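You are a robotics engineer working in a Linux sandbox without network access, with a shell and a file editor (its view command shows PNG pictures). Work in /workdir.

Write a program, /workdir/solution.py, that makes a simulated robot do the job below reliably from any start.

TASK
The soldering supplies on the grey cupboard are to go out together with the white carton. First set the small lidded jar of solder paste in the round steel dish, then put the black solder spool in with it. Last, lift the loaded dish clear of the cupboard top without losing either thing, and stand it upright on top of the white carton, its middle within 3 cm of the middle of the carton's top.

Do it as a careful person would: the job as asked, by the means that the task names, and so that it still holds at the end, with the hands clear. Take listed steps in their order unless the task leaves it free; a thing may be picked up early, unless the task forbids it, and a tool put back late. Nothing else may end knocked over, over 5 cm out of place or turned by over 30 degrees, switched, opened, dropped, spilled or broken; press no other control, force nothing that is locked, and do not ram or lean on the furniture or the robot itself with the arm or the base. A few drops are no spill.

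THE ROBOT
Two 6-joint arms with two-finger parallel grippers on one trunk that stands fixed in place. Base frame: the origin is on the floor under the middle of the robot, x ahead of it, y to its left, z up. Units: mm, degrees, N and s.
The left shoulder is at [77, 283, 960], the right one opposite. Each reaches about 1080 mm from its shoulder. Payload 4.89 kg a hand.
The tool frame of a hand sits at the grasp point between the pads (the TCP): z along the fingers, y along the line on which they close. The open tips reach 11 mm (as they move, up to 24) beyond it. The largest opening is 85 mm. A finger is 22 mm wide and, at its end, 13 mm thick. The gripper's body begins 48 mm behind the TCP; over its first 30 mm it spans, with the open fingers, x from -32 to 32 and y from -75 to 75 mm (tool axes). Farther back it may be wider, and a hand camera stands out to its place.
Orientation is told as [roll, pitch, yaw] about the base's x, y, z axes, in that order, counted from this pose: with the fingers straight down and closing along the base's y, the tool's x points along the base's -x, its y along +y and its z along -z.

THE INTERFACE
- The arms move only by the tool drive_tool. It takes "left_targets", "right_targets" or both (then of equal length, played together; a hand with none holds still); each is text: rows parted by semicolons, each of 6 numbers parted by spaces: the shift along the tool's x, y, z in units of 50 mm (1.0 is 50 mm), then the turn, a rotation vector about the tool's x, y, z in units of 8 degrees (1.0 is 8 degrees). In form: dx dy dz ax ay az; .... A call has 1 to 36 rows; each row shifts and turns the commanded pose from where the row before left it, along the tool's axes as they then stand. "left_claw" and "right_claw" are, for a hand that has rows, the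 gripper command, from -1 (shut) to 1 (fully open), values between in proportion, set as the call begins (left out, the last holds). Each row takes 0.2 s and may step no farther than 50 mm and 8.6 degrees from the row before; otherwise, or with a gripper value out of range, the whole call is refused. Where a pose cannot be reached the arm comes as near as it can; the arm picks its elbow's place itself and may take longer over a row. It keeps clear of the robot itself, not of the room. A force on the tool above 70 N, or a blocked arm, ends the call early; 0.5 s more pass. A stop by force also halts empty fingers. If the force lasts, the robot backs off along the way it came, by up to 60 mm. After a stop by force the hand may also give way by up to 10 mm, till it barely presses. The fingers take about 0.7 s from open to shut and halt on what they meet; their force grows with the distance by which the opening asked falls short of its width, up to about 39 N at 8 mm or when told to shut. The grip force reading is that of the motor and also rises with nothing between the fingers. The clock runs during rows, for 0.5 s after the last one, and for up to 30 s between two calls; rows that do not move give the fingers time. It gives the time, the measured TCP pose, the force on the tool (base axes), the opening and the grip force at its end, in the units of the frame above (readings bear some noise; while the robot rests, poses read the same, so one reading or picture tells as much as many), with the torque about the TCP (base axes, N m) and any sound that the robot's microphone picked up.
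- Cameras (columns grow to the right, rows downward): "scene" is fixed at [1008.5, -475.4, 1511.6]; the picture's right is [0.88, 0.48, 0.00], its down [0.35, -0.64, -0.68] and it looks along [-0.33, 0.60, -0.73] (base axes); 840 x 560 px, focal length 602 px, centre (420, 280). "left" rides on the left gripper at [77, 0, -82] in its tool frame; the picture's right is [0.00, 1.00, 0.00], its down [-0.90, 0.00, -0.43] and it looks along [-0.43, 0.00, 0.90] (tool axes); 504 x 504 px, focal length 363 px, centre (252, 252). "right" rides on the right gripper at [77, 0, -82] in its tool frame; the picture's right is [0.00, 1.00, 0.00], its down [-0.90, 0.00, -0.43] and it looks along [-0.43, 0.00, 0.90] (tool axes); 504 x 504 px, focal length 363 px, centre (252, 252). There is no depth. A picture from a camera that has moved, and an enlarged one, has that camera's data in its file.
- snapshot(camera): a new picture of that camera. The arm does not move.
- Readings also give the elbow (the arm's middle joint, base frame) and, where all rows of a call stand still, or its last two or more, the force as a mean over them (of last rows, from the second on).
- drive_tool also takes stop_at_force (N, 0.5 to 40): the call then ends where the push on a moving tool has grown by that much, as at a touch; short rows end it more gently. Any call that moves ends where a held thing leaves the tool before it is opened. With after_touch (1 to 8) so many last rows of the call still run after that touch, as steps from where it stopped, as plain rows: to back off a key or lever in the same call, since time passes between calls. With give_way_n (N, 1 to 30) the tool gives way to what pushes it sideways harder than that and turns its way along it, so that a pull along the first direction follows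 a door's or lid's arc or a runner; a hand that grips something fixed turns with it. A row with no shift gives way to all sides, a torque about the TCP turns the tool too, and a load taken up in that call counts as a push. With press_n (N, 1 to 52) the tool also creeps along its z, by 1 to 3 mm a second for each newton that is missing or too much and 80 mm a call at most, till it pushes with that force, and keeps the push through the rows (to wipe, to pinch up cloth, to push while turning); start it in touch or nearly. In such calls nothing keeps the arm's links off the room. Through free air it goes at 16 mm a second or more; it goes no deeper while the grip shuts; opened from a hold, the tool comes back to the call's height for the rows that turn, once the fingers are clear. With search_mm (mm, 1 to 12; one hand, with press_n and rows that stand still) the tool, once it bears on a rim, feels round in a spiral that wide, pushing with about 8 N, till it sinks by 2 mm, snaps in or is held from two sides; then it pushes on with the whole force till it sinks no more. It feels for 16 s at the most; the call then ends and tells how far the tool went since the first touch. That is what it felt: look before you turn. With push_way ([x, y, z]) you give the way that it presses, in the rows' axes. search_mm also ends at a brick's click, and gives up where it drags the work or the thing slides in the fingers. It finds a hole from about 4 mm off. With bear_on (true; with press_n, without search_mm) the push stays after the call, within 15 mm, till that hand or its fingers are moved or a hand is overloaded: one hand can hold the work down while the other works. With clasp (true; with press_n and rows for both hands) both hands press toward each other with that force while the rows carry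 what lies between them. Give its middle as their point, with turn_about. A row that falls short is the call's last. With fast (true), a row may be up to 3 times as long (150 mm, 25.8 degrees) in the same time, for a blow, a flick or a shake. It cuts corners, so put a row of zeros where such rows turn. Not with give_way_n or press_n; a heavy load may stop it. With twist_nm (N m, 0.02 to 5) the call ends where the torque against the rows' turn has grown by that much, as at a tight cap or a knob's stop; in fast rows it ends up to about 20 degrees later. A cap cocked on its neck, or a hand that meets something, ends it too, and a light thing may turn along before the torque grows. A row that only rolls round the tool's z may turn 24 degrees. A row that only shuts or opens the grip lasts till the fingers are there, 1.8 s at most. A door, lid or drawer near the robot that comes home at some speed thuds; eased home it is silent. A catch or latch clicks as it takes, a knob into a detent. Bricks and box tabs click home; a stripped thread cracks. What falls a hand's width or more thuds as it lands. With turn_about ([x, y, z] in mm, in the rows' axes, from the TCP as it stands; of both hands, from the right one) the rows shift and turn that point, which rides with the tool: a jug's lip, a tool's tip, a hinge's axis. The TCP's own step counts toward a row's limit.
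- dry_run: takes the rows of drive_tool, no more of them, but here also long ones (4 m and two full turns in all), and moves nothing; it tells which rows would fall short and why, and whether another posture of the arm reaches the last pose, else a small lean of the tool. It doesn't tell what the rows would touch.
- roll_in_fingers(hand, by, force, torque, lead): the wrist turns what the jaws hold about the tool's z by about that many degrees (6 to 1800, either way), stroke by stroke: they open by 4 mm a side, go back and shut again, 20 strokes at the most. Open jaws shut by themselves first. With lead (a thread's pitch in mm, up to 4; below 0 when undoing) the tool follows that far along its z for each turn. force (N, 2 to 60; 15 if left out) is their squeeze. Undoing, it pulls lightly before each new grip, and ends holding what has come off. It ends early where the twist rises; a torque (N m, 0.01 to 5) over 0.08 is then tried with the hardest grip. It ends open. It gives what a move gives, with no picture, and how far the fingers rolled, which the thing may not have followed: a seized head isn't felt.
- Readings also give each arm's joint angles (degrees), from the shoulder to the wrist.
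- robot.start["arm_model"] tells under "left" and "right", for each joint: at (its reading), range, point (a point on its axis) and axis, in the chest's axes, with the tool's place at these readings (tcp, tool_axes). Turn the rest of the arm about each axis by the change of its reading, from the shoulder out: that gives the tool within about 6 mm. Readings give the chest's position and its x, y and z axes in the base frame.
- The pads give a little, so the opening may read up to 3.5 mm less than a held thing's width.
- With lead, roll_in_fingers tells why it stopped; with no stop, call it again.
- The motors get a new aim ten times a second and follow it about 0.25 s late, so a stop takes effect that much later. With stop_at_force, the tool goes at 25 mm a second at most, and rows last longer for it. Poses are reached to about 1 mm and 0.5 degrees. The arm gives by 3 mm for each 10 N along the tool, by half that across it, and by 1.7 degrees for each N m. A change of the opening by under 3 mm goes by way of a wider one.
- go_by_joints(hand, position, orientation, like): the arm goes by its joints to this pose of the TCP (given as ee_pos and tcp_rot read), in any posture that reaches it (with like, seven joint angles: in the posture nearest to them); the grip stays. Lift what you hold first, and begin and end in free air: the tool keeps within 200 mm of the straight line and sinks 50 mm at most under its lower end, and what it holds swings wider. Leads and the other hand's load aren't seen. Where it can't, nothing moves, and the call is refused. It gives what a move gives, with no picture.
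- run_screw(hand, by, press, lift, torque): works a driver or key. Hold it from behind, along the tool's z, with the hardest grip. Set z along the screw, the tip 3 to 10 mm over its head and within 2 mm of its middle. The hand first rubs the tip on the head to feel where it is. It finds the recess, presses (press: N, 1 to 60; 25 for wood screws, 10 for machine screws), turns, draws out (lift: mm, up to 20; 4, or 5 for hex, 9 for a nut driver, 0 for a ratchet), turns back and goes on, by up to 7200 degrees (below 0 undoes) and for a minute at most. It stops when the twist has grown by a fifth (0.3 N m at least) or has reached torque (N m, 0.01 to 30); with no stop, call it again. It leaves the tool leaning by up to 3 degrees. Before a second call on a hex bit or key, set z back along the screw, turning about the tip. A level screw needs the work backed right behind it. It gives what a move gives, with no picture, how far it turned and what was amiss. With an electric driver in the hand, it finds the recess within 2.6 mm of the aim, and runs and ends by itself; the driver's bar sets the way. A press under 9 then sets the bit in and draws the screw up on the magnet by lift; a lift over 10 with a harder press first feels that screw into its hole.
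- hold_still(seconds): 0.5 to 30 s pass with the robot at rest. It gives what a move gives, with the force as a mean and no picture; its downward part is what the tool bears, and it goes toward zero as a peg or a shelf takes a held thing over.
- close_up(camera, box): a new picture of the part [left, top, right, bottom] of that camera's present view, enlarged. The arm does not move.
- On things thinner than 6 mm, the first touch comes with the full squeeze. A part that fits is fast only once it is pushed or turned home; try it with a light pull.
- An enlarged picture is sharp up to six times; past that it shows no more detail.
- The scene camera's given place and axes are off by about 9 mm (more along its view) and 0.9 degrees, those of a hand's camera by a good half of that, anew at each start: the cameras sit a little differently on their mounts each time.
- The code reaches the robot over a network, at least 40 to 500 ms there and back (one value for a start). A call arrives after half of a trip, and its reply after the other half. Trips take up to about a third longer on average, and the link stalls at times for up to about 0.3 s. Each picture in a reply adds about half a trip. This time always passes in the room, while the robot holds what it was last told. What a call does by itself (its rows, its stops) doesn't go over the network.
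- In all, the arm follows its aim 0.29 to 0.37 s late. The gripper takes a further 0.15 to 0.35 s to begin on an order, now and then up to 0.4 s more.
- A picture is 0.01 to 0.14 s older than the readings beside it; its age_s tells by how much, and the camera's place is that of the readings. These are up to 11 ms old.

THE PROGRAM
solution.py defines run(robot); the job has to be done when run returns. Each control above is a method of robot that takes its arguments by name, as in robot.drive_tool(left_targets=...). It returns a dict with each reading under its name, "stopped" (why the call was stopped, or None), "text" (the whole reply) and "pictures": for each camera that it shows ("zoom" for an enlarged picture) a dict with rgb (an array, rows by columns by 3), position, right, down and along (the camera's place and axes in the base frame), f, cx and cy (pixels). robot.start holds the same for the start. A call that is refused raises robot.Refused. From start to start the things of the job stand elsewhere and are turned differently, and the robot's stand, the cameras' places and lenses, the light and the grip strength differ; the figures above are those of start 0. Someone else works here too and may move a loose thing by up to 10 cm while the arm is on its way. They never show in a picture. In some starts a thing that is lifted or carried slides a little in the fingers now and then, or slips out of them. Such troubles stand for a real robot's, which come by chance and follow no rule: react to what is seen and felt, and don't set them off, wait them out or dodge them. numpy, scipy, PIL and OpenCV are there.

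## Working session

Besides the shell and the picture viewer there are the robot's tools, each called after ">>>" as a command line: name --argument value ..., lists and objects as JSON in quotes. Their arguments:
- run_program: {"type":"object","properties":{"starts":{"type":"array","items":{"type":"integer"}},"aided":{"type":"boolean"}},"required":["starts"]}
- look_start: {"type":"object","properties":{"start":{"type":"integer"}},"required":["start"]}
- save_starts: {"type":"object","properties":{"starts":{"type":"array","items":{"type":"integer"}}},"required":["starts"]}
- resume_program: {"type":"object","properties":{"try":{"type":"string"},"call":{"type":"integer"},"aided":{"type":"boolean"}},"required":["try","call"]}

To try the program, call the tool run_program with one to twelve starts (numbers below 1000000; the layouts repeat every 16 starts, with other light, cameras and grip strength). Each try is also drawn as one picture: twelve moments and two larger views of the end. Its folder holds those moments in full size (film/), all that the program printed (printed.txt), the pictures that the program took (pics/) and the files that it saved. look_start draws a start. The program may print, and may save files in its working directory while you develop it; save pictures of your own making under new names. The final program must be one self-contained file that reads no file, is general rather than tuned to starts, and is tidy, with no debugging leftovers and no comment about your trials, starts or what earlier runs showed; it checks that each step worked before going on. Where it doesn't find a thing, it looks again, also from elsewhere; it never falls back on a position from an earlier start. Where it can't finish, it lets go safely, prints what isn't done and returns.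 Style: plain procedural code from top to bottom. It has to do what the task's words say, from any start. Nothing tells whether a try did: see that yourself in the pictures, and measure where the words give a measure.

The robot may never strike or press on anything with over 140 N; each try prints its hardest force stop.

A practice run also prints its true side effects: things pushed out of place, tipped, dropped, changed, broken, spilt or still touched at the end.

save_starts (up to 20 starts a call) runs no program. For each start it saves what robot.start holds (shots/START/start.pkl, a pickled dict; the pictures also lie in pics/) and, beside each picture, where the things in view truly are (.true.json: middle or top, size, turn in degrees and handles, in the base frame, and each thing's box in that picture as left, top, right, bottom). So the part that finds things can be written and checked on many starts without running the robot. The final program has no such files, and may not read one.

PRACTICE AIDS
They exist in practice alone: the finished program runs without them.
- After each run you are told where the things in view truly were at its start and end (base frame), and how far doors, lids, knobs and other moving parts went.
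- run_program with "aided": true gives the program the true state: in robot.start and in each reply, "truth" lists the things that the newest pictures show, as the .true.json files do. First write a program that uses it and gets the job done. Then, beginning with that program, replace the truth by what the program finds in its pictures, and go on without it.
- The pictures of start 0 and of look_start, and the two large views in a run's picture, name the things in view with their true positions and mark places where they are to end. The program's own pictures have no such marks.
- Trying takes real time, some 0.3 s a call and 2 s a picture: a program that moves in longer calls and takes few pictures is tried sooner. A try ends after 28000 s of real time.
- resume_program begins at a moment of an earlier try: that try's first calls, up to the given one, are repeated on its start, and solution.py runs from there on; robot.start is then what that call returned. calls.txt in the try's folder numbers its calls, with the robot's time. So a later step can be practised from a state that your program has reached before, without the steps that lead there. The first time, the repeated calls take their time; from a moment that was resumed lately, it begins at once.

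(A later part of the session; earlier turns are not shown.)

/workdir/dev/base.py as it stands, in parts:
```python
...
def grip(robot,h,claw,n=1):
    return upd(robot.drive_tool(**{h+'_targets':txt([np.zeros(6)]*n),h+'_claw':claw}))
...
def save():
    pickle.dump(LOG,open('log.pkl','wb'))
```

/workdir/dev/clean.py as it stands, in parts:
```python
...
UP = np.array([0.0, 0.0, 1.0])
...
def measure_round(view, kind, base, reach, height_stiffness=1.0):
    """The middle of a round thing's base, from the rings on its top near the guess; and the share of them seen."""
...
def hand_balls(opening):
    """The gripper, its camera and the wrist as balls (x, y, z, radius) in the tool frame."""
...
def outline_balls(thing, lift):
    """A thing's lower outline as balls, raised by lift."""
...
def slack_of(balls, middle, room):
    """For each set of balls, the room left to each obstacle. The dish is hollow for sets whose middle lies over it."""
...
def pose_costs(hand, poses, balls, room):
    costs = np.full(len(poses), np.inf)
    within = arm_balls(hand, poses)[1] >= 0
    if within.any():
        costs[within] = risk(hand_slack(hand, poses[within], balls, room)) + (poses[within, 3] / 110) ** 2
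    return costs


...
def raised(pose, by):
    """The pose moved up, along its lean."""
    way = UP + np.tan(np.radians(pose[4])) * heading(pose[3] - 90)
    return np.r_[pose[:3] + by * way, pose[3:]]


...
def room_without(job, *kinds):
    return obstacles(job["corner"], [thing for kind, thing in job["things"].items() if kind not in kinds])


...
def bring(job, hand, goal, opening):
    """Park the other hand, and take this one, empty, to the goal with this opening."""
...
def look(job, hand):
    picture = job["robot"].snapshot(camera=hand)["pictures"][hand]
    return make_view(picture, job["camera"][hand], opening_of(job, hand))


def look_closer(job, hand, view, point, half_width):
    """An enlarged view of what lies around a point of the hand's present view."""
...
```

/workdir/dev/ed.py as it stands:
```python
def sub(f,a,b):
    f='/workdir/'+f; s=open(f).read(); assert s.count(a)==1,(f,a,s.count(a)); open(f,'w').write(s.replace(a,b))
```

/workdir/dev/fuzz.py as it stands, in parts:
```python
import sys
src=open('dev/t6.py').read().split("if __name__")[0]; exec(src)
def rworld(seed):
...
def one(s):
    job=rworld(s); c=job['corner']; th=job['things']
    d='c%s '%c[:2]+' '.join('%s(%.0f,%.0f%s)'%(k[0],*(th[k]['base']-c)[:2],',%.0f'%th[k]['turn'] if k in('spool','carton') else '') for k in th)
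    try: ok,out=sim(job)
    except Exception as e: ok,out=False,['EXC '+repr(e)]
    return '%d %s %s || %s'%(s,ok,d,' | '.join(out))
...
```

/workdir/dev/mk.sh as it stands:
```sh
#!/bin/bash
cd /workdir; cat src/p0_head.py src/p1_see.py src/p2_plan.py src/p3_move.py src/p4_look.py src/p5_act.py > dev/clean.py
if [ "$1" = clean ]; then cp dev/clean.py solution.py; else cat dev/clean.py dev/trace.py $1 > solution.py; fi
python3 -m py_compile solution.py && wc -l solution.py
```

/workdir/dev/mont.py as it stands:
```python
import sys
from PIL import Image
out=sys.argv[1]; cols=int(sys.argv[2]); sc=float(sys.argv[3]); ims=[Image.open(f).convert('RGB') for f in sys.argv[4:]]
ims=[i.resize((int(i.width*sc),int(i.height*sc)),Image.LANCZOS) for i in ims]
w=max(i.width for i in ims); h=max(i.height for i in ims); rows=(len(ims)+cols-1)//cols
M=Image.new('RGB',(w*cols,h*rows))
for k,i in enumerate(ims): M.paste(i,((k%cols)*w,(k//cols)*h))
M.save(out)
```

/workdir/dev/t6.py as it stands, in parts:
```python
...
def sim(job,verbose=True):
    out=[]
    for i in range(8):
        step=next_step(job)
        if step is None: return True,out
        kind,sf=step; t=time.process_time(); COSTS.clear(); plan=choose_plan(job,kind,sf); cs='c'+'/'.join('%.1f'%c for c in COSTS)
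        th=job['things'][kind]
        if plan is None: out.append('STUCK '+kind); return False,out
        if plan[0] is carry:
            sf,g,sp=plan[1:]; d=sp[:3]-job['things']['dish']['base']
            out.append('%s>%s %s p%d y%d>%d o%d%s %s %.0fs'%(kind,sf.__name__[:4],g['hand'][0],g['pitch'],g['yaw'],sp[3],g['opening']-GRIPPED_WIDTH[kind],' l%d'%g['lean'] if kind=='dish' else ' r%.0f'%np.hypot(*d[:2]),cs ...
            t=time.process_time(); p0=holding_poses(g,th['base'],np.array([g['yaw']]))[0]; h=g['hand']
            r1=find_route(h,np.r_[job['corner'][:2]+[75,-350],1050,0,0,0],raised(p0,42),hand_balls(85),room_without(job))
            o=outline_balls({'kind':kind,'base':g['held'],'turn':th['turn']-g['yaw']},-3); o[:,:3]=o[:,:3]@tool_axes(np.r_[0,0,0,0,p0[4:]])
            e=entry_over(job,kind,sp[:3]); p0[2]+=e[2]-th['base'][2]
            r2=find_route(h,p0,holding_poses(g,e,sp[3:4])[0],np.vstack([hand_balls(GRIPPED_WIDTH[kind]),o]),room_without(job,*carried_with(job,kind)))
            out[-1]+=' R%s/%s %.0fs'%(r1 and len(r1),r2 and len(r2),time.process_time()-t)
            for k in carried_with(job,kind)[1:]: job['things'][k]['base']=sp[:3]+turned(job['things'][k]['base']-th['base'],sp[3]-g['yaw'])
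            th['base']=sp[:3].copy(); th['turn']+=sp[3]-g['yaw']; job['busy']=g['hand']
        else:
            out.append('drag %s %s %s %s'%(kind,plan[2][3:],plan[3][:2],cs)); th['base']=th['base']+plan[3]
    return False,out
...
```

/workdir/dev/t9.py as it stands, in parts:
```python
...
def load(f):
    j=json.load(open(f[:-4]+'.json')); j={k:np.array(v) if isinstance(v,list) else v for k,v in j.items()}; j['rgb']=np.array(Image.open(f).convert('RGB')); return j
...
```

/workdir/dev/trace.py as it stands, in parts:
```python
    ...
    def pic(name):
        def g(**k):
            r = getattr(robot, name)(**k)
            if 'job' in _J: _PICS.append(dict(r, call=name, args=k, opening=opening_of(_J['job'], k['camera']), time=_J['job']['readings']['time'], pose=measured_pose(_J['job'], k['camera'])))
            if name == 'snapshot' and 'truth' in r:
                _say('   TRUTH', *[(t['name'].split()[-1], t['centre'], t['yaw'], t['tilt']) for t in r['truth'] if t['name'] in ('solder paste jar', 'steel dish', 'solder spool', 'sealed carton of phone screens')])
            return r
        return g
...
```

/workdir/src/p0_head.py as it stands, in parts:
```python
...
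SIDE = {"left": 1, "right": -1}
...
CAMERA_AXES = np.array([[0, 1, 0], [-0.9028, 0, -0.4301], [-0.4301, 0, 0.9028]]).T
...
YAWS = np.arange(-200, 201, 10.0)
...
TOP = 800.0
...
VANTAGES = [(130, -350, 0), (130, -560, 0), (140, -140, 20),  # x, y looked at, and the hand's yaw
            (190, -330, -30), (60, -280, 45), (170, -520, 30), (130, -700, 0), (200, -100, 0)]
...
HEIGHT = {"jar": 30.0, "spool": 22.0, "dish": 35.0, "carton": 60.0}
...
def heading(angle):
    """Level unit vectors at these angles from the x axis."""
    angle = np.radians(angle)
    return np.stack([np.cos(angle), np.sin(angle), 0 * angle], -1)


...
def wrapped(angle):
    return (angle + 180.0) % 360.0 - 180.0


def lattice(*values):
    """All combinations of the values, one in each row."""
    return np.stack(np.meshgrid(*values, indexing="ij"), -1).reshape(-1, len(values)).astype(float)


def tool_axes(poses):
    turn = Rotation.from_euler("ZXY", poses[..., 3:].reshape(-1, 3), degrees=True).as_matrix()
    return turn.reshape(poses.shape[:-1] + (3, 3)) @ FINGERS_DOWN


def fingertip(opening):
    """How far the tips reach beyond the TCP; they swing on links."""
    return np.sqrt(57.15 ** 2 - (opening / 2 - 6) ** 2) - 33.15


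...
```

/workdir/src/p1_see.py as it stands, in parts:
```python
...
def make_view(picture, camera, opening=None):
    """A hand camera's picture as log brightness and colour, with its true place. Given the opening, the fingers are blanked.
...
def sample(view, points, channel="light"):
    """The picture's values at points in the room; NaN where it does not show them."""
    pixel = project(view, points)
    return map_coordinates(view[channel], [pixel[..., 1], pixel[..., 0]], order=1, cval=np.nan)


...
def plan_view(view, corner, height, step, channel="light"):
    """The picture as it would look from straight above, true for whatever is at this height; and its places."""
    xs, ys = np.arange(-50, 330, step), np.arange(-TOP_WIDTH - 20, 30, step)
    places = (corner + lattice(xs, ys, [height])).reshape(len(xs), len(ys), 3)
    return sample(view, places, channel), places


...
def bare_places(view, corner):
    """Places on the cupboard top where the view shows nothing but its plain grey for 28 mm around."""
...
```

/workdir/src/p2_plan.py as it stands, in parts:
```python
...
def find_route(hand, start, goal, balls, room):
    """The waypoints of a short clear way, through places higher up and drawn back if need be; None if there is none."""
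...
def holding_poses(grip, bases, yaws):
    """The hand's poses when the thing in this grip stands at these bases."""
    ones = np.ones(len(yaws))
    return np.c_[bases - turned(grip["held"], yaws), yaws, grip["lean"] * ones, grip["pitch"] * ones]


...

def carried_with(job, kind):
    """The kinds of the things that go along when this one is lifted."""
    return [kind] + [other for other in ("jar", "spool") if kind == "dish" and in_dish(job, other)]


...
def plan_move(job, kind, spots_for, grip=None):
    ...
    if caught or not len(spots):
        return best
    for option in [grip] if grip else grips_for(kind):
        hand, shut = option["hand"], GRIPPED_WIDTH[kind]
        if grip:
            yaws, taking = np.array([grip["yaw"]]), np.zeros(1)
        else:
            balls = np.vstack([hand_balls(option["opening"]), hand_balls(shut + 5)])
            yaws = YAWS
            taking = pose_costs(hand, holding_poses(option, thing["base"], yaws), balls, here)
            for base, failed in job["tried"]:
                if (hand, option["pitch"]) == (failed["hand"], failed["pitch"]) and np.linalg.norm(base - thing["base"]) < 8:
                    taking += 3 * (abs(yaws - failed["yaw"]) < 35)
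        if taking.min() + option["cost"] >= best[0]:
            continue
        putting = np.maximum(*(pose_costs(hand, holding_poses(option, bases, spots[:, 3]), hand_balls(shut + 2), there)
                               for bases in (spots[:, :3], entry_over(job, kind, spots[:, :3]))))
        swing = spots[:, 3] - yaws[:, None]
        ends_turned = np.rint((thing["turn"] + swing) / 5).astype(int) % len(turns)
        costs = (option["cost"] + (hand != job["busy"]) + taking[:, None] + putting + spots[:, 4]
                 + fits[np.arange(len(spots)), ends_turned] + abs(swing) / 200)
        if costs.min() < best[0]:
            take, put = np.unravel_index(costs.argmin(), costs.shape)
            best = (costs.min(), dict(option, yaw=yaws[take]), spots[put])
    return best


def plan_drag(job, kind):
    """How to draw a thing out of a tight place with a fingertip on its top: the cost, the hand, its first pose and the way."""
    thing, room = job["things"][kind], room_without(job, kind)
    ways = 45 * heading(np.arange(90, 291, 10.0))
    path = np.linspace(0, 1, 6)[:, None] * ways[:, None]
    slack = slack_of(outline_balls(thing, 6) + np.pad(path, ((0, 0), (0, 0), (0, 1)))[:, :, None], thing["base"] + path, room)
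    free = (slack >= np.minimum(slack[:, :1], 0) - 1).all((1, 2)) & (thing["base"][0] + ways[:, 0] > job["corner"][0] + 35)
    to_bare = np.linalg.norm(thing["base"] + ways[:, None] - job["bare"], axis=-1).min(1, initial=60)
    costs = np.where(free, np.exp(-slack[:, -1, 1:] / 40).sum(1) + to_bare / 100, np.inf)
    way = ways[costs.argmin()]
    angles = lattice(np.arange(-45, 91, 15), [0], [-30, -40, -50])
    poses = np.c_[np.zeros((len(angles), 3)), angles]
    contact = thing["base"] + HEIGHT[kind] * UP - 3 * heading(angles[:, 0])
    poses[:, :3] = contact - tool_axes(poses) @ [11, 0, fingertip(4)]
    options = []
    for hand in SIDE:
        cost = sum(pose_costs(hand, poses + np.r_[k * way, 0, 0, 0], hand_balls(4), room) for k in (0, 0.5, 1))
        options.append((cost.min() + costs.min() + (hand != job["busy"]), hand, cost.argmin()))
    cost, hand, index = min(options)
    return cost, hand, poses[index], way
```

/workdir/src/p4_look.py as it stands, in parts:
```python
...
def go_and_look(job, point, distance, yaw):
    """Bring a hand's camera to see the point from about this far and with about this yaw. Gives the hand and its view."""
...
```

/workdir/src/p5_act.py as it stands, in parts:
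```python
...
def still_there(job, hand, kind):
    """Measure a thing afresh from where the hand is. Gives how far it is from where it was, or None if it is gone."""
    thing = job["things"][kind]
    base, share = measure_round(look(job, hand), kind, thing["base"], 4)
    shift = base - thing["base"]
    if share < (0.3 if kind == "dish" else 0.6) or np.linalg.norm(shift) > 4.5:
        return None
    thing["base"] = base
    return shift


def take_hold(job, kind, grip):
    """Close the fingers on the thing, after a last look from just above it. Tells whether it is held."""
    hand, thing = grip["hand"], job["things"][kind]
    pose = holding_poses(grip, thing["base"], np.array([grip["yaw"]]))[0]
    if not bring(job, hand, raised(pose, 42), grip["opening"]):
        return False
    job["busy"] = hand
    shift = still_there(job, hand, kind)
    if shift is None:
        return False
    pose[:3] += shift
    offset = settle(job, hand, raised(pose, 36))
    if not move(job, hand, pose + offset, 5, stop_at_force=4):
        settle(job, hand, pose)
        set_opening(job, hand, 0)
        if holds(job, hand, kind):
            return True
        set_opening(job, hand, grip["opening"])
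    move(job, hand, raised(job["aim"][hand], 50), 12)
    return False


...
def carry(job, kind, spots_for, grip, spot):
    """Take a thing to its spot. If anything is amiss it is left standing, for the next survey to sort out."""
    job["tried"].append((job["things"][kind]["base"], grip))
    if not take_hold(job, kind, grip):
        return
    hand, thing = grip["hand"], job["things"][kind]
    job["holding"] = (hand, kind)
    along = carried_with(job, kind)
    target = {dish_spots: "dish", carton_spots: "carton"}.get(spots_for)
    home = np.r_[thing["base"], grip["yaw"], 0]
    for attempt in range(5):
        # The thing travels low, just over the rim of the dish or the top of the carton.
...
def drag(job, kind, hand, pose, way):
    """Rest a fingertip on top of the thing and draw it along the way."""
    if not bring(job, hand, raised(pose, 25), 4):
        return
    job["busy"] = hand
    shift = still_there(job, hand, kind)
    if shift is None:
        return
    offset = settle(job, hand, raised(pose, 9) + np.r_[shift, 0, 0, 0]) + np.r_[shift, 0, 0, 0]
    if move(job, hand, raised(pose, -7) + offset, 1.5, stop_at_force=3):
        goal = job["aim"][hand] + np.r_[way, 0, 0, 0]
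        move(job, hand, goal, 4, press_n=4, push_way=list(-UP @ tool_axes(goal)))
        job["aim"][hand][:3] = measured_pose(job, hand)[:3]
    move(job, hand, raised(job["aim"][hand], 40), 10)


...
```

```bash
cd /workdir && cat > dev/pic.py <<'E'
"""pic.py RUN time[,time..] : pictures near those times with blanked parts darkened -> /tmp/m.png"""
import sys,pickle,numpy as np,os
sys.path.insert(0,'dev'); from clean import *
from PIL import Image
fs=[]
for run,ts in zip(sys.argv[1::2],sys.argv[2::2]):
    D=pickle.load(open(f'runs/{run}/log.pkl','rb'))
    for t in ts.split(','):
        zoom=t.endswith('z'); t=float(t.rstrip('z'))
        for p in D['log']:
            if abs(p['time']-t)<0.06 and (p['call']=='close_up')==zoom:
                h=p['args']['camera']; pic=p['pictures']['zoom' if zoom else h]
                v=make_view(pic,D['mount'][h],p['opening']); im=np.asarray(pic['rgb']).copy(); im[np.isnan(v['light'])]//=2
                fs.append(f'/tmp/p{len(fs)}.png'); Image.fromarray(im).resize((504,504)).save(fs[-1])
os.system('python3 dev/mont.py /tmp/m.png %d 1 '%min(len(fs),3)+' '.join(fs))
E
python3 dev/pic.py 019_start99 99.2; grep -h "still_there spool" -B1 runs/01[5-9]*/trace.txt | grep measure_round | sed 's/.*] \([0-9.]*\))/\1/' | sort -n | uniq -c | head -30; grep False dev/fuzz1.txt
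```

```text
      1 0.24 
      1 0.28 
      2 0.31 
      2 0.32 
      1 0.34 
      1 0.35 
      1 0.45 
      3 0.51 
      3 0.53 
      2 0.54 
      1 0.58 
      1 0.59 
      1 0.63 
      1 0.77 
      1 0.78 
      1 0.79 
      2 0.83 
      1 0.85 
      1 0.87 
      2 0.88 
      2 0.89 
      1 0.91 
      4 0.92 
      3 0.94 
      2 0.95 
      3 0.96 
      5 0.97 
      4 0.98 
     16 0.99 
      9 1.00 
16 False c[783. 420.] c(84,-595,84) j(187,-270) d(58,-263) s(233,-36,239) || jar>dish l p-20 y-10>-10 o13 r24 c3.7 1s R1/1 0s | STUCK spool
24 False c[733. 420.] c(83,-568,90) j(187,-270) d(67,-286) s(205,-145,148) || jar>dish l p-10 y0>-10 o13 r24 c3.4 2s R1/1 0s | drag spool [ 45.   0. -40.] [-28.9  34.5] cinf/inf/2.0 | spool>tabl l p-40 y70>70 o13 r207 cinf/10.7/2.0 3s R1/1 0s | spool>tabl l p-40 y70>70 o13 r207 cinf/10.7/2.0 3s R1/1 0s | spool>tabl l p-40 y70>70 o13 r207 cinf/10.7/2.0 3s R1/1 0s | spool>tabl l p-40 y70>70 o13 r207 cinf/10.7/2.0 3s R1/1 0s | spool>tabl l p-40 y70>70 o13 r207 cinf/10.7/2.0 4s R1/1 0s | spool>tabl l p-40 y70>70 o13 r207 cinf/10.7/2.0 4s R1/1 0s
```

View /tmp/m.png

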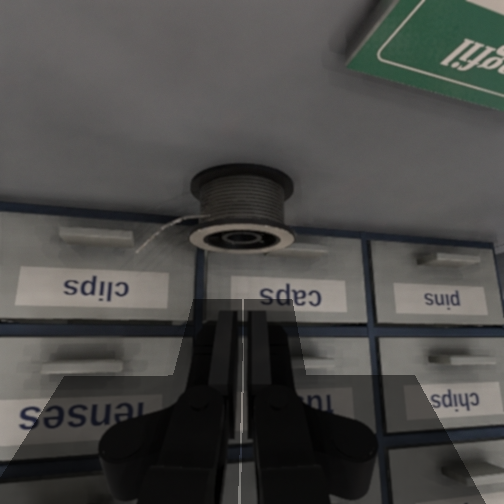

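```bash
cd /workdir && grep -n " 99\.\| 98\.\| 97\." runs/019_start99/calls.txt; cat dev/x1.py | head -30; cat > dev/x2.py <<'E'

def run(robot):
    import pickle
    D=pickle.load(open('/workdir/runs/019_start99/log.pkl','rb')) if False else None
    job={"robot":robot,"readings":robot.start,"camera":CAM}
    base=np.array([961.2,220.6,799.7])
    v=look(job,'left')
    print(measure_round(v,'spool',base,4))
    for hw in (30,48):
        z=look_closer(job,'left',v,base+22*UP,hw)
        print(hw,measure_round(z,'spool',base,4), measure_round(z,'spool',base+[15,10,0],4)[1], measure_round(z,'spool',base+[-30,0,0],4)[1])
E
python3 - <<'E'
import pickle,numpy as np
D=pickle.load(open('/workdir/runs/019_start99/log.pkl','rb'))
s="\nCAM={'left':{'place':np.array(%s),'mount':np.array(%s)}}\n"%(D['mount']['left']['place'].tolist(),D['mount']['left']['mount'].tolist())
open('/workdir/solution.py','w').write(open('/workdir/dev/clean.py').read()+s+open('/workdir/dev/x2.py').read())
E
```

```text
67:67 99.2 s drive_tool
68:68 99.3 s snapshot

def work(job):
    for hand in SIDE: calibrate(job, hand)
    locate_cupboard(job); print(job['mount'], job['corner'])
    for hand in ('right', 'left'):
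        job['busy'] = hand
        for o in (30, 44, 64, 80):
            set_opening(job, hand, o); p = job["robot"].snapshot(camera=hand)["pictures"][hand]
            print(hand, o, opening_of(job, hand), camera_mount(p, opening_of(job, hand)))
        bring(job, hand, np.array([520., 150, 870, 0, 0, 0]), 20)
        move(job, hand, np.array([520., 150, 835, 0, 0, 0]), 10)
        move(job, hand, np.array([520., 150, 812, 0, 0, 0]), 1, stop_at_force=2)
        print(hand, 'touch', measured_pose(job, hand), 800 + fingertip(opening_of(job, hand)))
        move(job, hand, np.array([520., 150, 900, 0, 0, 0]), 20)
        bring(job, hand, np.array([620., 150, 880, 0, 0, -10]), 56)
        print(measure_round(look(job, hand), 'jar', np.array([620., 150, 800]), 4, 0.01))
        move(job, hand, np.array([616., 150, 835, 0, 0, -10]), 10); set_opening(job, hand, 0)
        print(hand, 'grip', opening_of(job, hand), measured_pose(job, hand))
        print(measure_round(look(job, hand), 'jar', np.array([620., 150, 800]), 4, 0.01))
        set_opening(job, hand, 56); move(job, hand, np.array([616., 150, 900, 0, 0, -10]), 10)
        park(job, hand)
    return 'x'
```

>>> resume_program --try "019_start99" --call 67 --aided true

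```text
start 99: the program ran to its end; ended at 98 s after 3 calls; force stops 0; side effects: none; picture: runs/020_start99/film.png
truly, at the start (base frame, mm): solder paste jar middle [920.0, 150.0, 814.0], turned -90.0 degrees; steel dish middle [805.0, 62.0, 818.0], turned 11.0 degrees; solder spool middle [962.0, 214.0, 815.0], turned 57.0 degrees; sealed carton of phone screens middle [830.0, -140.0, 830.0], turned -90.0 degrees; blue keypad phone middle [830.0, -310.0, 806.0], turned -90.0 degrees; flat battery middle [850.0, 260.0, 802.0], turned -94.0 degrees; new battery middle [850.0, 350.0, 802.0], turned -84.0 degrees; lid middle [920.0, 150.0, 825.0], turned -90.0 degrees; sim trays drawer middle [1069.0, 254.0, 1026.0], slid to 0.0 (shut 0.0, open 113.0); screws drawer middle [1069.0, 343.0, 1026.0], slid to 0.0 (shut 0.0, open 113.0); speakers drawer middle [1069.0, 165.0, 1026.0], slid to -0.0 (shut 0.0, open 113.0); ports drawer middle [1069.0, 254.0, 974.0], slid to 0.0 (shut 0.0, open 113.0); wiping cloth middle [994.0, -273.0, 803.0]
truly, at the end (base frame, mm): solder paste jar middle [779.0, 68.0, 818.0], turned -110.0 degrees; steel dish middle [803.0, 63.0, 818.0], turned 11.0 degrees; solder spool middle [962.0, 214.0, 815.0], turned 57.0 degrees; sealed carton of phone screens middle [830.0, -140.0, 830.0], turned -90.0 degrees; flat battery middle [850.0, 260.0, 802.0], turned -94.0 degrees; fuses drawer middle [1069.0, 254.0, 870.0], slid to 0.0 (shut 0.0, open 113.0); lenses drawer middle [1069.0, 165.0, 870.0], slid to -0.0 (shut 0.0, open 113.0); mics drawer middle [1069.0, 254.0, 922.0], slid to 0.0 (shut 0.0, open 113.0); caps drawer middle [1069.0, 254.0, 818.0], slid to 0.0 (shut 0.0, open 113.0); antennas drawer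 middle [1069.0, 165.0, 922.0], slid to -0.0 (shut 0.0, open 113.0); clips drawer middle [1069.0, 165.0, 818.0], slid to 0.0 (shut 0.0, open 113.0); ports drawer middle [1069.0, 254.0, 974.0], slid to 0.0 (shut 0.0, open 113.0); flex strips drawer middle [1069.0, 165.0, 974.0], slid to 0.0 (shut 0.0, open 113.0); chips drawer middle [1069.0, 343.0, 870.0], slid to -0.0 (shut 0.0, open 113.0); new battery middle [850.0, 350.0, 802.0], turned -84.0 degrees; keys drawer middle [1069.0, 343.0, 922.0], slid to 0.0 (shut 0.0, open 113.0)
truly, parts that move: sim trays drawer slides from 0 (shut) to 113 (open) mm: 0 at the start, 0 to 0 on the way, 0 at the end; screws drawer slides from 0 (shut) to 113 (open) mm: 0 at the start, 0 to 0 on the way, 0 at the end; speakers drawer slides from 0 (shut) to 113 (open) mm: -0 at the start, -0 to -0 on the way, -0 at the end; ports drawer slides from 0 (shut) to 113 (open) mm: 0 at the start, 0 to 0 on the way, 0 at the end; buzzers drawer slides from 0 (shut) to 113 (open) mm: 0 at the start, 0 to 0 on the way, 0 at the end; shields drawer slides from 0 (shut) to 113 (open) mm: -0 at the start, -0 to -0 on the way, -0 at the end; flex strips drawer slides from 0 (shut) to 113 (open) mm: 0 at the start, 0 to 0 on the way, 0 at the end; sockets drawer slides from 0 (shut) to 113 (open) mm: -0 at the start, -0 to -0 on the way, -0 at the end
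(array([962.69311363, 220.81714035, 799.90022622]), np.float64(0.4861111111111111))
30 (array([962.51932628, 220.74752054, 800.0579187 ]), np.float64(0.8402777777777778)) 0.3055555555555556 0.1875
48 (array([962.47015422, 220.65572202, 800.07720234]), np.float64(0.6944444444444444)) 0.2986111111111111 0.3402777777777778
```

```bash
cd /workdir && wc -l dev/fuzz1.txt; grep False dev/fuzz1.txt | cut -c1-420
```

```text
102 dev/fuzz1.txt
16 False c[783. 420.] c(84,-595,84) j(187,-270) d(58,-263) s(233,-36,239) || jar>dish l p-20 y-10>-10 o13 r24 c3.7 1s R1/1 0s | STUCK spool
24 False c[733. 420.] c(83,-568,90) j(187,-270) d(67,-286) s(205,-145,148) || jar>dish l p-10 y0>-10 o13 r24 c3.4 2s R1/1 0s | drag spool [ 45.   0. -40.] [-28.9  34.5] cinf/inf/2.0 | spool>tabl l p-40 y70>70 o13 r207 cinf/10.7/2.0 3s R1/1 0s | spool>tabl l p-40 y70>70 o13 r207 cinf/10.7/2.0 3s R1/1 0s | spool>tabl l p-40 y70>70 o13 r207 cinf/10.7/2.0 3s R1/1 0s | spool>tabl l p-40 y70>70 o13 r207 cinf/10.7/2.0 3s R1
101 False c[733. 320.] c(81,-557,94) j(187,-270) d(106,-245) s(220,-201,141) || jar>dish l p-20 y-10>-10 o13 r24 c3.7 2s R1/1 0s | STUCK spool
```

```bash
cd /workdir && cat > /tmp/e.py <<'E'
exec(open('dev/ed.py').read())
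sub('src/p5_act.py','''    thing = job["things"][kind]
    base, share = measure_round(look(job, hand), kind, thing["base"], 4)
''','''    thing, view = job["things"][kind], look(job, hand)
    if kind != "dish":
        view = look_closer(job, hand, view, thing["base"] + HEIGHT[kind] * UP, 30)
    base, share = measure_round(view, kind, thing["base"], 4)
''')
E
python3 /tmp/e.py; sleep 420; wc -l dev/fuzz1.txt; grep False dev/fuzz1.txt | cut -c1-330; awk -F'|' '{print NF-2}' dev/fuzz1.txt | sort -n | uniq -c; grep -c RNone dev/fuzz1.txt; grep -c /None dev/fuzz1.txt
```

```text
185 dev/fuzz1.txt
16 False c[783. 420.] c(84,-595,84) j(187,-270) d(58,-263) s(233,-36,239) || jar>dish l p-20 y-10>-10 o13 r24 c3.7 1s R1/1 0s | STUCK spool
24 False c[733. 420.] c(83,-568,90) j(187,-270) d(67,-286) s(205,-145,148) || jar>dish l p-10 y0>-10 o13 r24 c3.4 2s R1/1 0s | drag spool [ 45.   0. -40.] [-28.9  34.5] cinf/inf/2.0 | spool>tabl l p-40 y70>70 o13 r207 cinf/10.7/2.0 3s R1/1 0s | spool>tabl l p-40 y70>70 o13 r207 cinf/10.7/2.0 3s R1/1 0s | spool>tabl l p-40 y70>70
101 False c[733. 320.] c(81,-557,94) j(187,-270) d(106,-245) s(220,-201,141) || jar>dish l p-20 y-10>-10 o13 r24 c3.7 2s R1/1 0s | STUCK spool
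181 False c[633. 470.] c(92,-575,94) j(187,-270) d(106,-359) s(214,-44,280) || jar>dish l p-10 y0>-10 o13 r24 c3.4 3s R1/1 0s | STUCK spool
      3 2
    128 3
     42 4
      9 5
      1 6
      1 7
      1 8
0
1
```

```bash
cd /workdir && dev/mk.sh >/dev/null; tail -15 dev/fuzz1.txt | grep False | cut -c1-250; grep /None dev/fuzz1.txt; awk -F'|' 'NF>7' dev/fuzz1.txt | grep True; cat > /tmp/f.py <<'E'
import sys
exec(open('dev/fuzz.py').read().split('def one(s):\n    job=rworld')[0])
for s in (16,101,181):
    job=rworld(s); th=job['things']; th['jar']['base']=th['dish']['base']+[-24,0,4]
    thing=th['spool']; room=room_without(job,'spool'); kind='spool'
    ways = 45 * heading(np.arange(90, 291, 10.0))
    path = np.linspace(0, 1, 6)[:, None] * ways[:, None]
    slack = slack_of(outline_balls(thing, 6) + np.pad(path, ((0, 0), (0, 0), (0, 1)))[:, :, None], thing["base"] + path, room)
    free = (slack >= np.minimum(slack[:, :1], 0) - 1).all((1, 2))
    print(s,'free ways',np.arange(90,291,10)[free])
    angles=lattice(np.arange(-180,180,15),np.arange(-40,41,10),np.arange(-60,61,10))
    poses=np.c_[np.zeros((len(angles),3)),angles]; ax=tool_axes(poses)
    tipp=np.c_[-11*np.sign(np.round(ax[:,2,0],3)),-15*np.sign(np.round(ax[:,2,1],3)),np.full(len(ax),fingertip(4))]
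    poses[:,:3]=thing['base']+22*UP-np.einsum('nij,nj->ni',ax,tipp)
    for hand in SIDE:
        c=pose_costs(hand,poses,hand_balls(4),room); o=np.argsort(c)[:6]
        print(hand,np.isfinite(c).sum(),[(angles[i].tolist(),round(c[i],1)) for i in o if np.isfinite(c[i])])
E
python3 /tmp/f.py
```

```text
181 False c[633. 470.] c(92,-575,94) j(187,-270) d(106,-359) s(214,-44,280) || jar>dish l p-10 y0>-10 o13 r24 c3.4 3s R1/1 0s | STUCK spool
165 True c[683. 420.] c(91,-558,108) j(53,-385) d(189,-306) s(200,-84,184) || jar>dish l p-10 y-10>-10 o13 r24 c3.5 6s R1/1 0s | drag spool [ 45.   0. -50.] [-34.5 -28.9] cinf/inf/2.1 | spool>tabl l p-40 y40>40 o13 r195 c15.8/7.8/1.4 5s R1/1 0s | spool>dish l p40 y-150>150 o13 r16 c15.8 2s R1/None 9s | dish>cart l p-10 y-30>-30 o13 l8 c3.6 1s R1/1 0s
108 True c[733. 320.] c(93,-594,84) j(187,-270) d(66,-334) s(182,-90,26) || jar>dish l p-20 y-10>-10 o13 r24 c3.7 3s R1/1 0s | drag spool [ 45.   0. -50.] [-45.   0.] cinf/12.2/2.2 | drag spool [ 60.   0. -40.] [-44.3  -7.8] cinf/11.9/1.9 | drag spool [ 30.   0. -50.] [-42.3 -15.4] cinf/10.7/1.4 | spool>dish r p-20 y40>140 o13 r18 c8.8 3s R1/1 0s | dish>cart r p-10 y-20>-20 o13 l-8 c2.6 1s R1/1 0s
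142 True c[733. 370.] c(70,-564,108) j(207,-339) d(91,-357) s(194,-101,18) || jar>dish l p-20 y0>-10 o13 r24 c4.1 3s R1/1 0s | drag spool [ 45.   0. -40.] [-45.   0.] cinf/12.8/2.0 | drag spool [ 45.   0. -40.] [-45.   0.] cinf/11.1/1.5 | drag spool [ 30.   0. -50.] [-42.3 -15.4] cinf/11.0/1.1 | spool>tabl l p-40 y-20>110 o13 r242 cinf/7.4/0.7 6s R2/2 0s | spool>dish r p-30 y0>-20 o13 r15 c11.2 2s R1/1 0s | dish>cart r p-30 y-30>-30 o7 l8 c5.4 1s R1/1 0s
16 free ways [110 120 130 140 150 160 170 180 190 200 210 220 230 240 250]
left 2 [([15.0, 40.0, -40.0], np.float64(0.9)), ([30.0, 30.0, -50.0], np.float64(1.2))]
right 0 []
101 free ways [ 90 100 110 120 130 140 150 160 170 180 190 200 210 220 230 240 250 260 270]
left 59 [([15.0, 10.0, -30.0], np.float64(0.3)), ([0.0, 20.0, -30.0], np.float64(0.3)), ([0.0, 30.0, -30.0], np.float64(0.3)), ([15.0, 0.0, -30.0], np.float64(0.3)), ([0.0, 10.0, -30.0], np.float64(0.4)), ([-15.0, 30.0, -30.0], np.float64(0.4))]
right 18 [([0.0, 30.0, -30.0], np.float64(0.6)), ([-15.0, 40.0, -20.0], np.float64(0.7)), ([-15.0, 30.0, -30.0], np.float64(0.8)), ([0.0, 20.0, -40.0], np.float64(0.9)), ([15.0, 20.0, -40.0], np.float64(1.4)), ([15.0, 10.0, -40.0], np.float64(1.6))]
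181 free ways [ 90 100 110 120 130 140 150 160 170 180 190 200 210 220 230 240 250 260 270 280]
left 17 [([15.0, 40.0, -40.0], np.float64(0.3)), ([30.0, 30.0, -50.0], np.float64(0.3)), ([30.0, 30.0, -40.0], np.float64(0.4)), ([15.0, 40.0, -30.0], np.float64(0.5)), ([45.0, 10.0, -50.0], np.float64(0.5)), ([45.0, 20.0, -50.0], np.float64(0.9))]
right 0 []
```

```bash
cd /workdir && pkill -f fuzz.py; cat > /tmp/e.py <<'E'
exec(open('dev/ed.py').read())
s=open('src/p2_plan.py').read()
i=s.index('def plan_drag(job, kind):')
s=s[:i]+'''def plan_drag(job, kind):
    """How to draw a thing out of a tight place with a fingertip on its top: the cost, the hand, its first pose and the way."""
    thing, room = job["things"][kind], room_without(job, kind)
    ways = 45 * heading(np.arange(90, 291, 10.0))
    path = np.linspace(0, 1, 5)[:, None] * ways[:, None]
    slack = slack_of(outline_balls(thing, 6) + np.pad(path, ((0, 0), (0, 0), (0, 1)))[:, :, None], thing["base"] + path, room)
    free = (slack >= np.minimum(slack[:, :1], 0) - 1).all((1, 2)) & (thing["base"][0] + ways[:, 0] > job["corner"][0] + 35)
    to_bare = np.linalg.norm(thing["base"] + ways[:, None] - job["bare"], axis=-1).min(1, initial=60)
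    way_costs = np.where(free, np.exp(-slack[:, -1, 1:] / 40).sum(1) + to_bare / 100, np.inf)
    poses = lattice([0], [0], [0], np.arange(-45, 91, 15), [0, -25, 25, 40], [-30, -40, -50])
    lowest = [11, 0, fingertip(4)] + np.sign(poses[:, 4:5]) * [0, -15, 0]
    poses[:, :3] = thing["base"] + HEIGHT[kind] * UP - 3 * heading(poses[:, 3]) - np.einsum("nij,nj->ni", tool_axes(poses), lowest)
    best = (np.inf, None, None, None)
    for hand in SIDE:
        own = abs(poses[:, 4]) / 12 + (hand != job["busy"]) + tried_before(job, thing, hand, poses)
        for index in np.argsort(own + pose_costs(hand, poses, hand_balls(4), room))[:20]:
            passed = poses[index] + np.pad(path[:, ::2], ((0, 0), (0, 0), (0, 3)))
            costs = own[index] + way_costs + pose_costs(hand, passed.reshape(-1, 6), hand_balls(4), room).reshape(-1, 3).sum(1)
            if costs.min() < best[0]:
                best = (costs.min(), hand, poses[index], ways[costs.argmin()])
    return best

'''
open('src/p2_plan.py','w').write(s)
sub('src/p2_plan.py','''def carried_with(job, kind):''','''def tried_before(job, thing, hand, poses):
    """A cost for poses like those with which the thing was already approached where it still stands."""
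    return sum(3 * ((abs(poses[:, 3] - pose[3]) < 35) & (poses[:, 5] == pose[5]))
               for base, used, pose in job["tried"] if used == hand and np.linalg.norm(base - thing["base"]) < 8)


def carried_with(job, kind):''')
sub('src/p2_plan.py','''            yaws = YAWS
            taking = pose_costs(hand, holding_poses(option, thing["base"], yaws), balls, here)
            for base, failed in job["tried"]:
                if (hand, option["pitch"]) == (failed["hand"], failed["pitch"]) and np.linalg.norm(base - thing["base"]) < 8:
                    taking += 3 * (abs(yaws - failed["yaw"]) < 35)
''','''            yaws, poses = YAWS, holding_poses(option, thing["base"], YAWS)
            taking = pose_costs(hand, poses, balls, here) + tried_before(job, thing, hand, poses)
''')
sub('src/p2_plan.py','''        if costs.min() < best[0]:
            take, put''','''        if spots_for is table_spots:
            costs[(np.linalg.norm(spots[:, :3] - thing["base"], axis=1) < 25) & (abs(wrapped(swing)) < 25)] = np.inf
        if costs.min() < best[0]:
            take, put''')
sub('src/p5_act.py','''    job["tried"].append((job["things"][kind]["base"], grip))
''','')
sub('src/p5_act.py','''    if not bring(job, hand, raised(pose, 42), grip["opening"]):''','''    job["tried"].append((thing["base"], hand, pose))
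    if not bring(job, hand, raised(pose, 42), grip["opening"]):''')
sub('src/p5_act.py','''    if not bring(job, hand, raised(pose, 25), 4):''','''    job["tried"].append((job["things"][kind]["base"], hand, pose))
    if not bring(job, hand, raised(pose, 25), 4):''')
sub('dev/t6.py','''            r1=find_route''','''            job['tried'].append((th['base'].copy(),h,p0.copy()))
            r1=find_route''')
sub('dev/t6.py','''            for k in carried_with(job,kind)[1:]''','''            if r1 is None or r2 is None: continue
            for k in carried_with(job,kind)[1:]''')
sub('dev/t6.py','''            out.append('drag %s %s %s %s'%(kind,plan[2][3:],plan[3][:2],cs)); th['base']=th['base']+plan[3]''','''            job['tried'].append((th['base'].copy(),plan[1],plan[2]))
            r1=find_route(plan[1],np.r_[job['corner'][:2]+[75,-350],1050,0,0,0],raised(plan[2],25),hand_balls(4),room_without(job))
            out.append('drag %s %s %s %s R%s %.0fs'%(plan[1][0],plan[2][3:],plan[3][:2],cs,r1 and len(r1),time.process_time()-t))
            if r1: th['base']=th['base']+plan[3]; job['busy']=plan[1]''')
sub('dev/t6.py','range(8)','range(11)')
E
python3 /tmp/e.py; dev/mk.sh; export OMP_NUM_THREADS=1; python3 dev/fuzz.py 16 24 101 181 165 142 108 | sed 's/ | /\n     /g'; python3 dev/t6.py 3 11 13 | sed 's/ | /\n     /g'
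```

```text
1132 solution.py
16 True c[783. 420.] c(84,-595,84) j(187,-270) d(58,-263) s(233,-36,239) || jar>dish l p-20 y-10>-10 o13 r24 c3.7 2s R1/1 0s
     drag l [ 15.  40. -40.] [-42.3 -15.4] cinf/inf/6.4 R2 3s
     spool>tabl l p-40 y60>40 o13 r131 cinf/7.8/3.0 4s R1/1 0s
     spool>dish l p-10 y0>0 o13 r18 c5.2 2s R2/1 0s
     dish>cart l p-30 y0>0 o13 l-8 c3.8 1s R1/1 0s
24 True c[733. 420.] c(83,-568,90) j(187,-270) d(67,-286) s(205,-145,148) || jar>dish l p-10 y0>-10 o13 r24 c3.4 4s R1/1 0s
     drag l [ 30.   0. -30.] [-34.5 -28.9] cinf/inf/1.5 R1 4s
     spool>tabl l p-20 y80>80 o13 r110 cinf/7.9/1.3 6s R1/1 0s
     spool>dish l p0 y-70>0 o13 r18 c5.4 3s R1/1 0s
     dish>cart l p-10 y0>0 o13 l-8 c2.4 2s R1/1 0s
101 True c[733. 320.] c(81,-557,94) j(187,-270) d(106,-245) s(220,-201,141) || jar>dish l p-20 y-10>-10 o13 r24 c3.7 3s R1/1 0s
     drag l [ 15.   0. -30.] [-42.3  15.4] cinf/inf/2.5 R1 4s
     spool>tabl l p-10 y70>80 o13 r135 cinf/10.1/1.9 6s R1/2 0s
     spool>dish l p0 y-70>0 o13 r18 c5.4 5s R1/1 0s
     dish>cart r p-20 y0>0 o13 l-8 c4.2 1s R1/1 0s
181 True c[633. 470.] c(92,-575,94) j(187,-270) d(106,-359) s(214,-44,280) || jar>dish l p-10 y0>-10 o13 r24 c3.4 5s R1/1 0s
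     drag l [ 30.  25. -50.] [-39.  -22.5] cinf/inf/3.9 R1 5s
     spool>dish l p-30 y70>10 o13 r18 c8.5 3s R1/1 0s
     dish>cart l p-10 y10>10 o13 l-8 c3.3 2s R1/1 0s
165 True c[683. 420.] c(91,-558,108) j(53,-385) d(189,-306) s(200,-84,184) || jar>dish l p-10 y-10>-10 o13 r24 c3.5 6s R1/1 0s
     drag l [ 45.   0. -50.] [-39.  -22.5] cinf/inf/2.1 R1 5s
     spool>tabl l p-40 y40>30 o13 r145 c17.8/7.9/1.4 6s R1/1 0s
     spool>dish l p-10 y-40>10 o13 r18 c5.8 4s R1/1 0s
     dish>cart l p-10 y10>10 o13 l-8 c3.3 1s R1/1 0s
142 True c[733. 370.] c(70,-564,108) j(207,-339) d(91,-357) s(194,-101,18) || jar>dish l p-20 y0>-10 o13 r24 c4.1 3s R1/1 0s
     drag l [ 45.   0. -40.] [-45.   0.] cinf/12.8/2.0 R1 6s
     drag l [ 45.   0. -40.] [-44.3  -7.8] cinf/11.1/1.4 R1 7s
     drag l [ 30.   0. -50.] [-44.3  -7.8] cinf/10.9/1.1 R1 9s
     spool>tabl l p-40 y-20>110 o13 r242 cinf/7.4/0.7 11s R2/2 0s
     spool>dish r p-30 y0>-20 o13 r15 c10.8 3s R1/1 0s
     dish>cart r p-30 y-30>-30 o7 l8 c5.4 2s R1/1 0s
108 True c[733. 320.] c(93,-594,84) j(187,-270) d(66,-334) s(182,-90,26) || jar>dish l p-20 y-10>-10 o13 r24 c3.7 3s R1/1 0s
     drag l [ 45.   0. -50.] [-45.   0.] cinf/12.2/2.2 R1 6s
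     drag l [ 60.   0. -40.] [-44.3  -7.8] cinf/11.9/1.9 R1 8s
     drag l [ 30.   0. -50.] [-42.3 -15.4] cinf/10.7/1.4 R1 10s
     spool>dish r p-20 y40>140 o13 r18 c8.8 3s R1/1 0s
     dish>cart r p-10 y-20>-20 o13 l-8 c2.6 2s R1/1 0s
3 True jar>dish l p-10 y0>-10 o13 r24 c3.4 3s R1/1 0s
     drag l [ 15.   0. -40.] [-42.3 -15.4] cinf/inf/1.7 R1 3s
     spool>dish l p-20 y50>-10 o13 r17 c8.2 2s R1/1 0s
     dish>cart l p-10 y0>0 o13 l-8 c1.8 2s R1/1 0s
11 True jar>dish l p-10 y0>-10 o13 r24 c3.4 7s R1/1 0s
     drag l [  0.   0. -40.] [-44.3  -7.8] cinf/inf/2.5 R2 2s
     spool>dish l p-10 y-20>-30 o13 r18 c6.6 4s R1/1 0s
     dish>cart l p0 y-30>-30 o7 l-8 c4.0 2s R1/1 0s
13 True jar>dish l p-20 y-10>-10 o13 r24 c3.9 2s R1/1 0s
     drag l [-15.   0. -40.] [-34.5  28.9] cinf/inf/2.2 R1 2s
     spool>tabl l p-20 y-50>70 o13 r139 cinf/9.4/1.2 8s R1/1 0s
     spool>dish l p-20 y-30>-30 o13 r18 c6.9 3s R1/1 0s
     dish>cart l p-20 y-30>0 o7 l-8 c5.3 1s R1/1 0s
```

```bash
cd /workdir && cat > /tmp/f.py <<'E'
import sys,pickle,numpy as np
sys.path.insert(0,'dev'); from clean import *
from PIL import Image, ImageDraw
ims=[]
for run,(t0,t1),sp in [('018_start83',None,None)] and [('018_start83',(0,0),(960,221)),('018_start91',(0,0),(677,213)),('019_start109',(0,0),(998,27))]:
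    D=pickle.load(open(f'runs/{run}/log.pkl','rb'))
    L=open(f'runs/{run}/trace.txt').read().split('\n')
    td=[float(l[:6]) for l in L if 'plan_drag' in l][0]; ts=[float(l[:6]) for l in L if 'set_down' in l][0]
    bare=[]
    for p in D['log']:
        if p['call']=='snapshot' and ts<p['time']<=td+0.06:
            h=p['args']['camera']; v=make_view(p['pictures'][h],D['mount'][h],p['opening']); bare.append(bare_places(v,D['corner'])); last=v
    allb=np.vstack(bare)
    ends=np.r_[sp,800]+45*heading(np.arange(90,291,20.))
    print(run,[len(b) for b in bare],np.round(np.linalg.norm(ends[:,None]-allb,axis=-1).min(1)))
    pv,pl=plan_view(last,D['corner'],800,1.0); im=Image.fromarray(np.nan_to_num(np.exp(pv)).clip(0,255).astype(np.uint8)).convert('RGB'); d=ImageDraw.Draw(im)
    for b,col in [(b,'red') for b in allb]+[(e,'yellow') for e in ends]:
        r,c=b[0]-pl[0,0,0],b[1]-pl[0,0,1]; d.ellipse([c-2,r-2,c+2,r+2],fill=col)
    im.save(f'/tmp/b{len(ims)}.png'); ims.append(1)
E
python3 /tmp/f.py; python3 dev/mont.py /tmp/m.png 1 0.9 /tmp/b[012].png
```

```text
018_start83 [53, 4, 45, 16] [35. 20.  5. 14. 30. 21. 12. 11. 19. 34. 49.]
018_start91 [65, 9, 60, 14] [55. 41. 26. 14.  9.  9. 14. 24. 38. 53. 69.]
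019_start109 [60] [28. 16. 14. 16. 20. 33. 48. 64. 77. 89. 98.]
```

View /tmp/m.png

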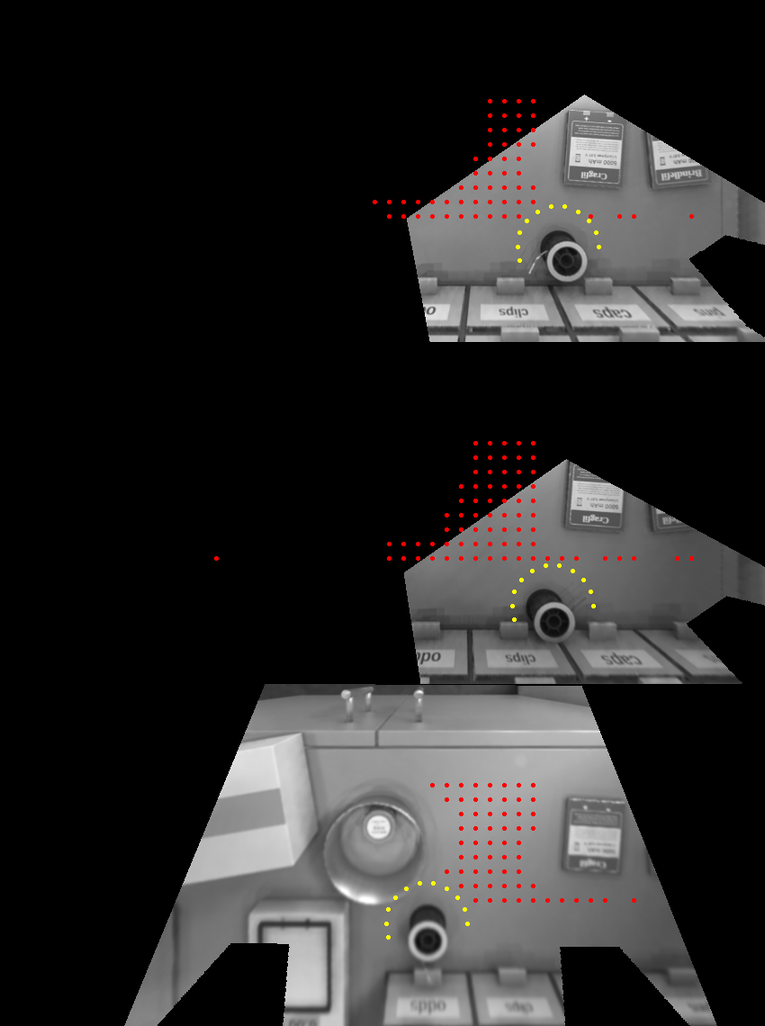

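```bash
cd /workdir && sed -i 's|.sum(1) + to_bare / 100, np.inf)|.sum(1) + (to_bare / 18) ** 2, np.inf)|' src/p2_plan.py && dev/mk.sh && cat > dev/cover.py <<'E'
import sys,pickle,numpy as np
sys.path.insert(0,'dev'); import clean as C; from clean import *
from PIL import Image, ImageDraw
D=pickle.load(open('runs/018_start80/log.pkl','rb'))
pic0=[p for p in D['log'] if p['call']=='snapshot' and p['args']['camera']=='left'][0]['pictures']['left']
def fake_look(job,hand):
    pose=job['aim'][hand]; ax=tool_axes(pose); cam=ax@CAMERA_AXES
    pic=dict(pic0,position=pose[:3]+ax@job['camera'][hand]['place'],right=cam[:,0],down=cam[:,1],along=cam[:,2])
    return make_view(pic,job['camera'][hand],85.)
def fake_bring(job,hand,goal,opening):
    ok=find_route(hand,job['aim'][hand],goal,hand_balls(85),room_without(job)) is not None
    if ok: job['aim'][hand]=goal
    return ok
C.look=fake_look; C.bring=fake_bring; C.drive=lambda *a,**k:None
fs=[]
for corner in [(733,420),(733,470),(783,470),(783,370),(733,320),(433,420),(433,470),(533,320)]:
    corner=np.array([*corner,0.])
    job={'corner':corner,'things':{},'busy':'left','camera':{h:{'place':np.array([77,0,-82.]),'mount':np.zeros(6)} for h in SIDE},'aim':{h:np.array([340.,250*SIDE[h],1080,0,0,0]) for h in SIDE}}
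    xs,ys=np.arange(20,246,5),np.arange(-780,-19,5); P=(corner+lattice(xs,ys,[822])); first=np.full(len(P),-1); out=[]
    for k,(x,y,yaw) in enumerate(VANTAGES):
        hand,v=C.go_and_look(job,corner+[x,y,TOP+20],340,yaw)
        if v is None: out.append(None); continue
        out.append((hand[0],job['aim'][hand][3],job['aim'][hand][5]))
        seen=np.isfinite(sample(v,P[:,None]+22*heading(np.arange(0,360,45.)))).all(1)
        first[(first<0)&seen]=k
    print(corner,out,(first<0).mean().round(3))
    cols=np.array([[60,160,60],[60,60,200],[200,200,60],[60,200,200],[200,60,200],[230,140,40],[140,140,140],[255,255,255],[120,80,40],[0,100,100],[255,0,0]],np.uint8)
    fs.append(f'/tmp/v{len(fs)}.png'); Image.fromarray(np.pad(cols[first].reshape(len(xs),len(ys),3),((2,2),(2,2),(0,0)))).resize((len(ys)*3,len(xs)*3),0).save(fs[-1])
import os; os.system('python3 dev/mont.py /tmp/m.png 2 1 '+' '.join(fs))
E
python3 dev/cover.py | sed 's/np.float64//g'
```

```text
1132 solution.py
[733. 420.   0.] [('l', (0.0), (0.0)), ('r', (0.0), (0.0)), ('r', (20.0), (-25.0)), ('l', (-30.0), (-5.0)), ('l', (45.0), (0.0)), ('r', (30.0), (-5.0)), ('r', (0.0), (0.0)), ('r', (15.0), (-35.0))] 0.0
[733. 470.   0.] [('l', (0.0), (0.0)), ('l', (0.0), (-10.0)), ('l', (35.0), (-5.0)), ('l', (-30.0), (-5.0)), ('l', (45.0), (0.0)), ('r', (30.0), (-5.0)), ('r', (0.0), (0.0)), ('l', (0.0), (-30.0))] 0.0
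[783. 470.   0.] [('l', (0.0), (-5.0)), ('l', (0.0), (-15.0)), ('l', (35.0), (-5.0)), ('l', (-30.0), (-10.0)), ('l', (45.0), (0.0)), ('r', (30.0), (-10.0)), ('r', (0.0), (0.0)), ('l', (0.0), (-30.0))] 0.0
[783. 370.   0.] [('l', (0.0), (-10.0)), ('r', (0.0), (0.0)), ('r', (20.0), (-25.0)), ('l', (-30.0), (-15.0)), ('l', (45.0), (0.0)), ('r', (30.0), (-10.0)), ('r', (0.0), (0.0)), ('r', (15.0), (-35.0))] 0.0
[733. 320.   0.] [('l', (0.0), (-10.0)), ('r', (0.0), (0.0)), ('r', (20.0), (-15.0)), ('r', (-15.0), (-15.0)), ('r', (45.0), (0.0)), ('r', (30.0), (0.0)), ('r', (0.0), (0.0)), ('r', (15.0), (-25.0))] 0.0
[433. 420.   0.] [('l', (0.0), (0.0)), ('l', (0.0), (0.0)), ('l', (35.0), (-10.0)), ('l', (-30.0), (0.0)), ('l', (45.0), (0.0)), ('l', (30.0), (0.0)), ('l', (0.0), (0.0)), ('l', (0.0), (-30.0))] 0.0
[433. 470.   0.] [('l', (0.0), (0.0)), ('l', (0.0), (0.0)), ('l', (35.0), (-5.0)), ('l', (-30.0), (0.0)), ('l', (45.0), (0.0)), ('l', (30.0), (0.0)), ('l', (0.0), (0.0)), ('l', (0.0), (-30.0))] 0.0
[533. 320.   0.] [('l', (0.0), (0.0)), ('l', (0.0), (-5.0)), ('r', (20.0), (0.0)), ('r', (-30.0), (0.0)), ('r', (45.0), (0.0)), ('r', (30.0), (0.0)), ('r', (0.0), (0.0)), ('r', (0.0), (-10.0))] 0.0
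```

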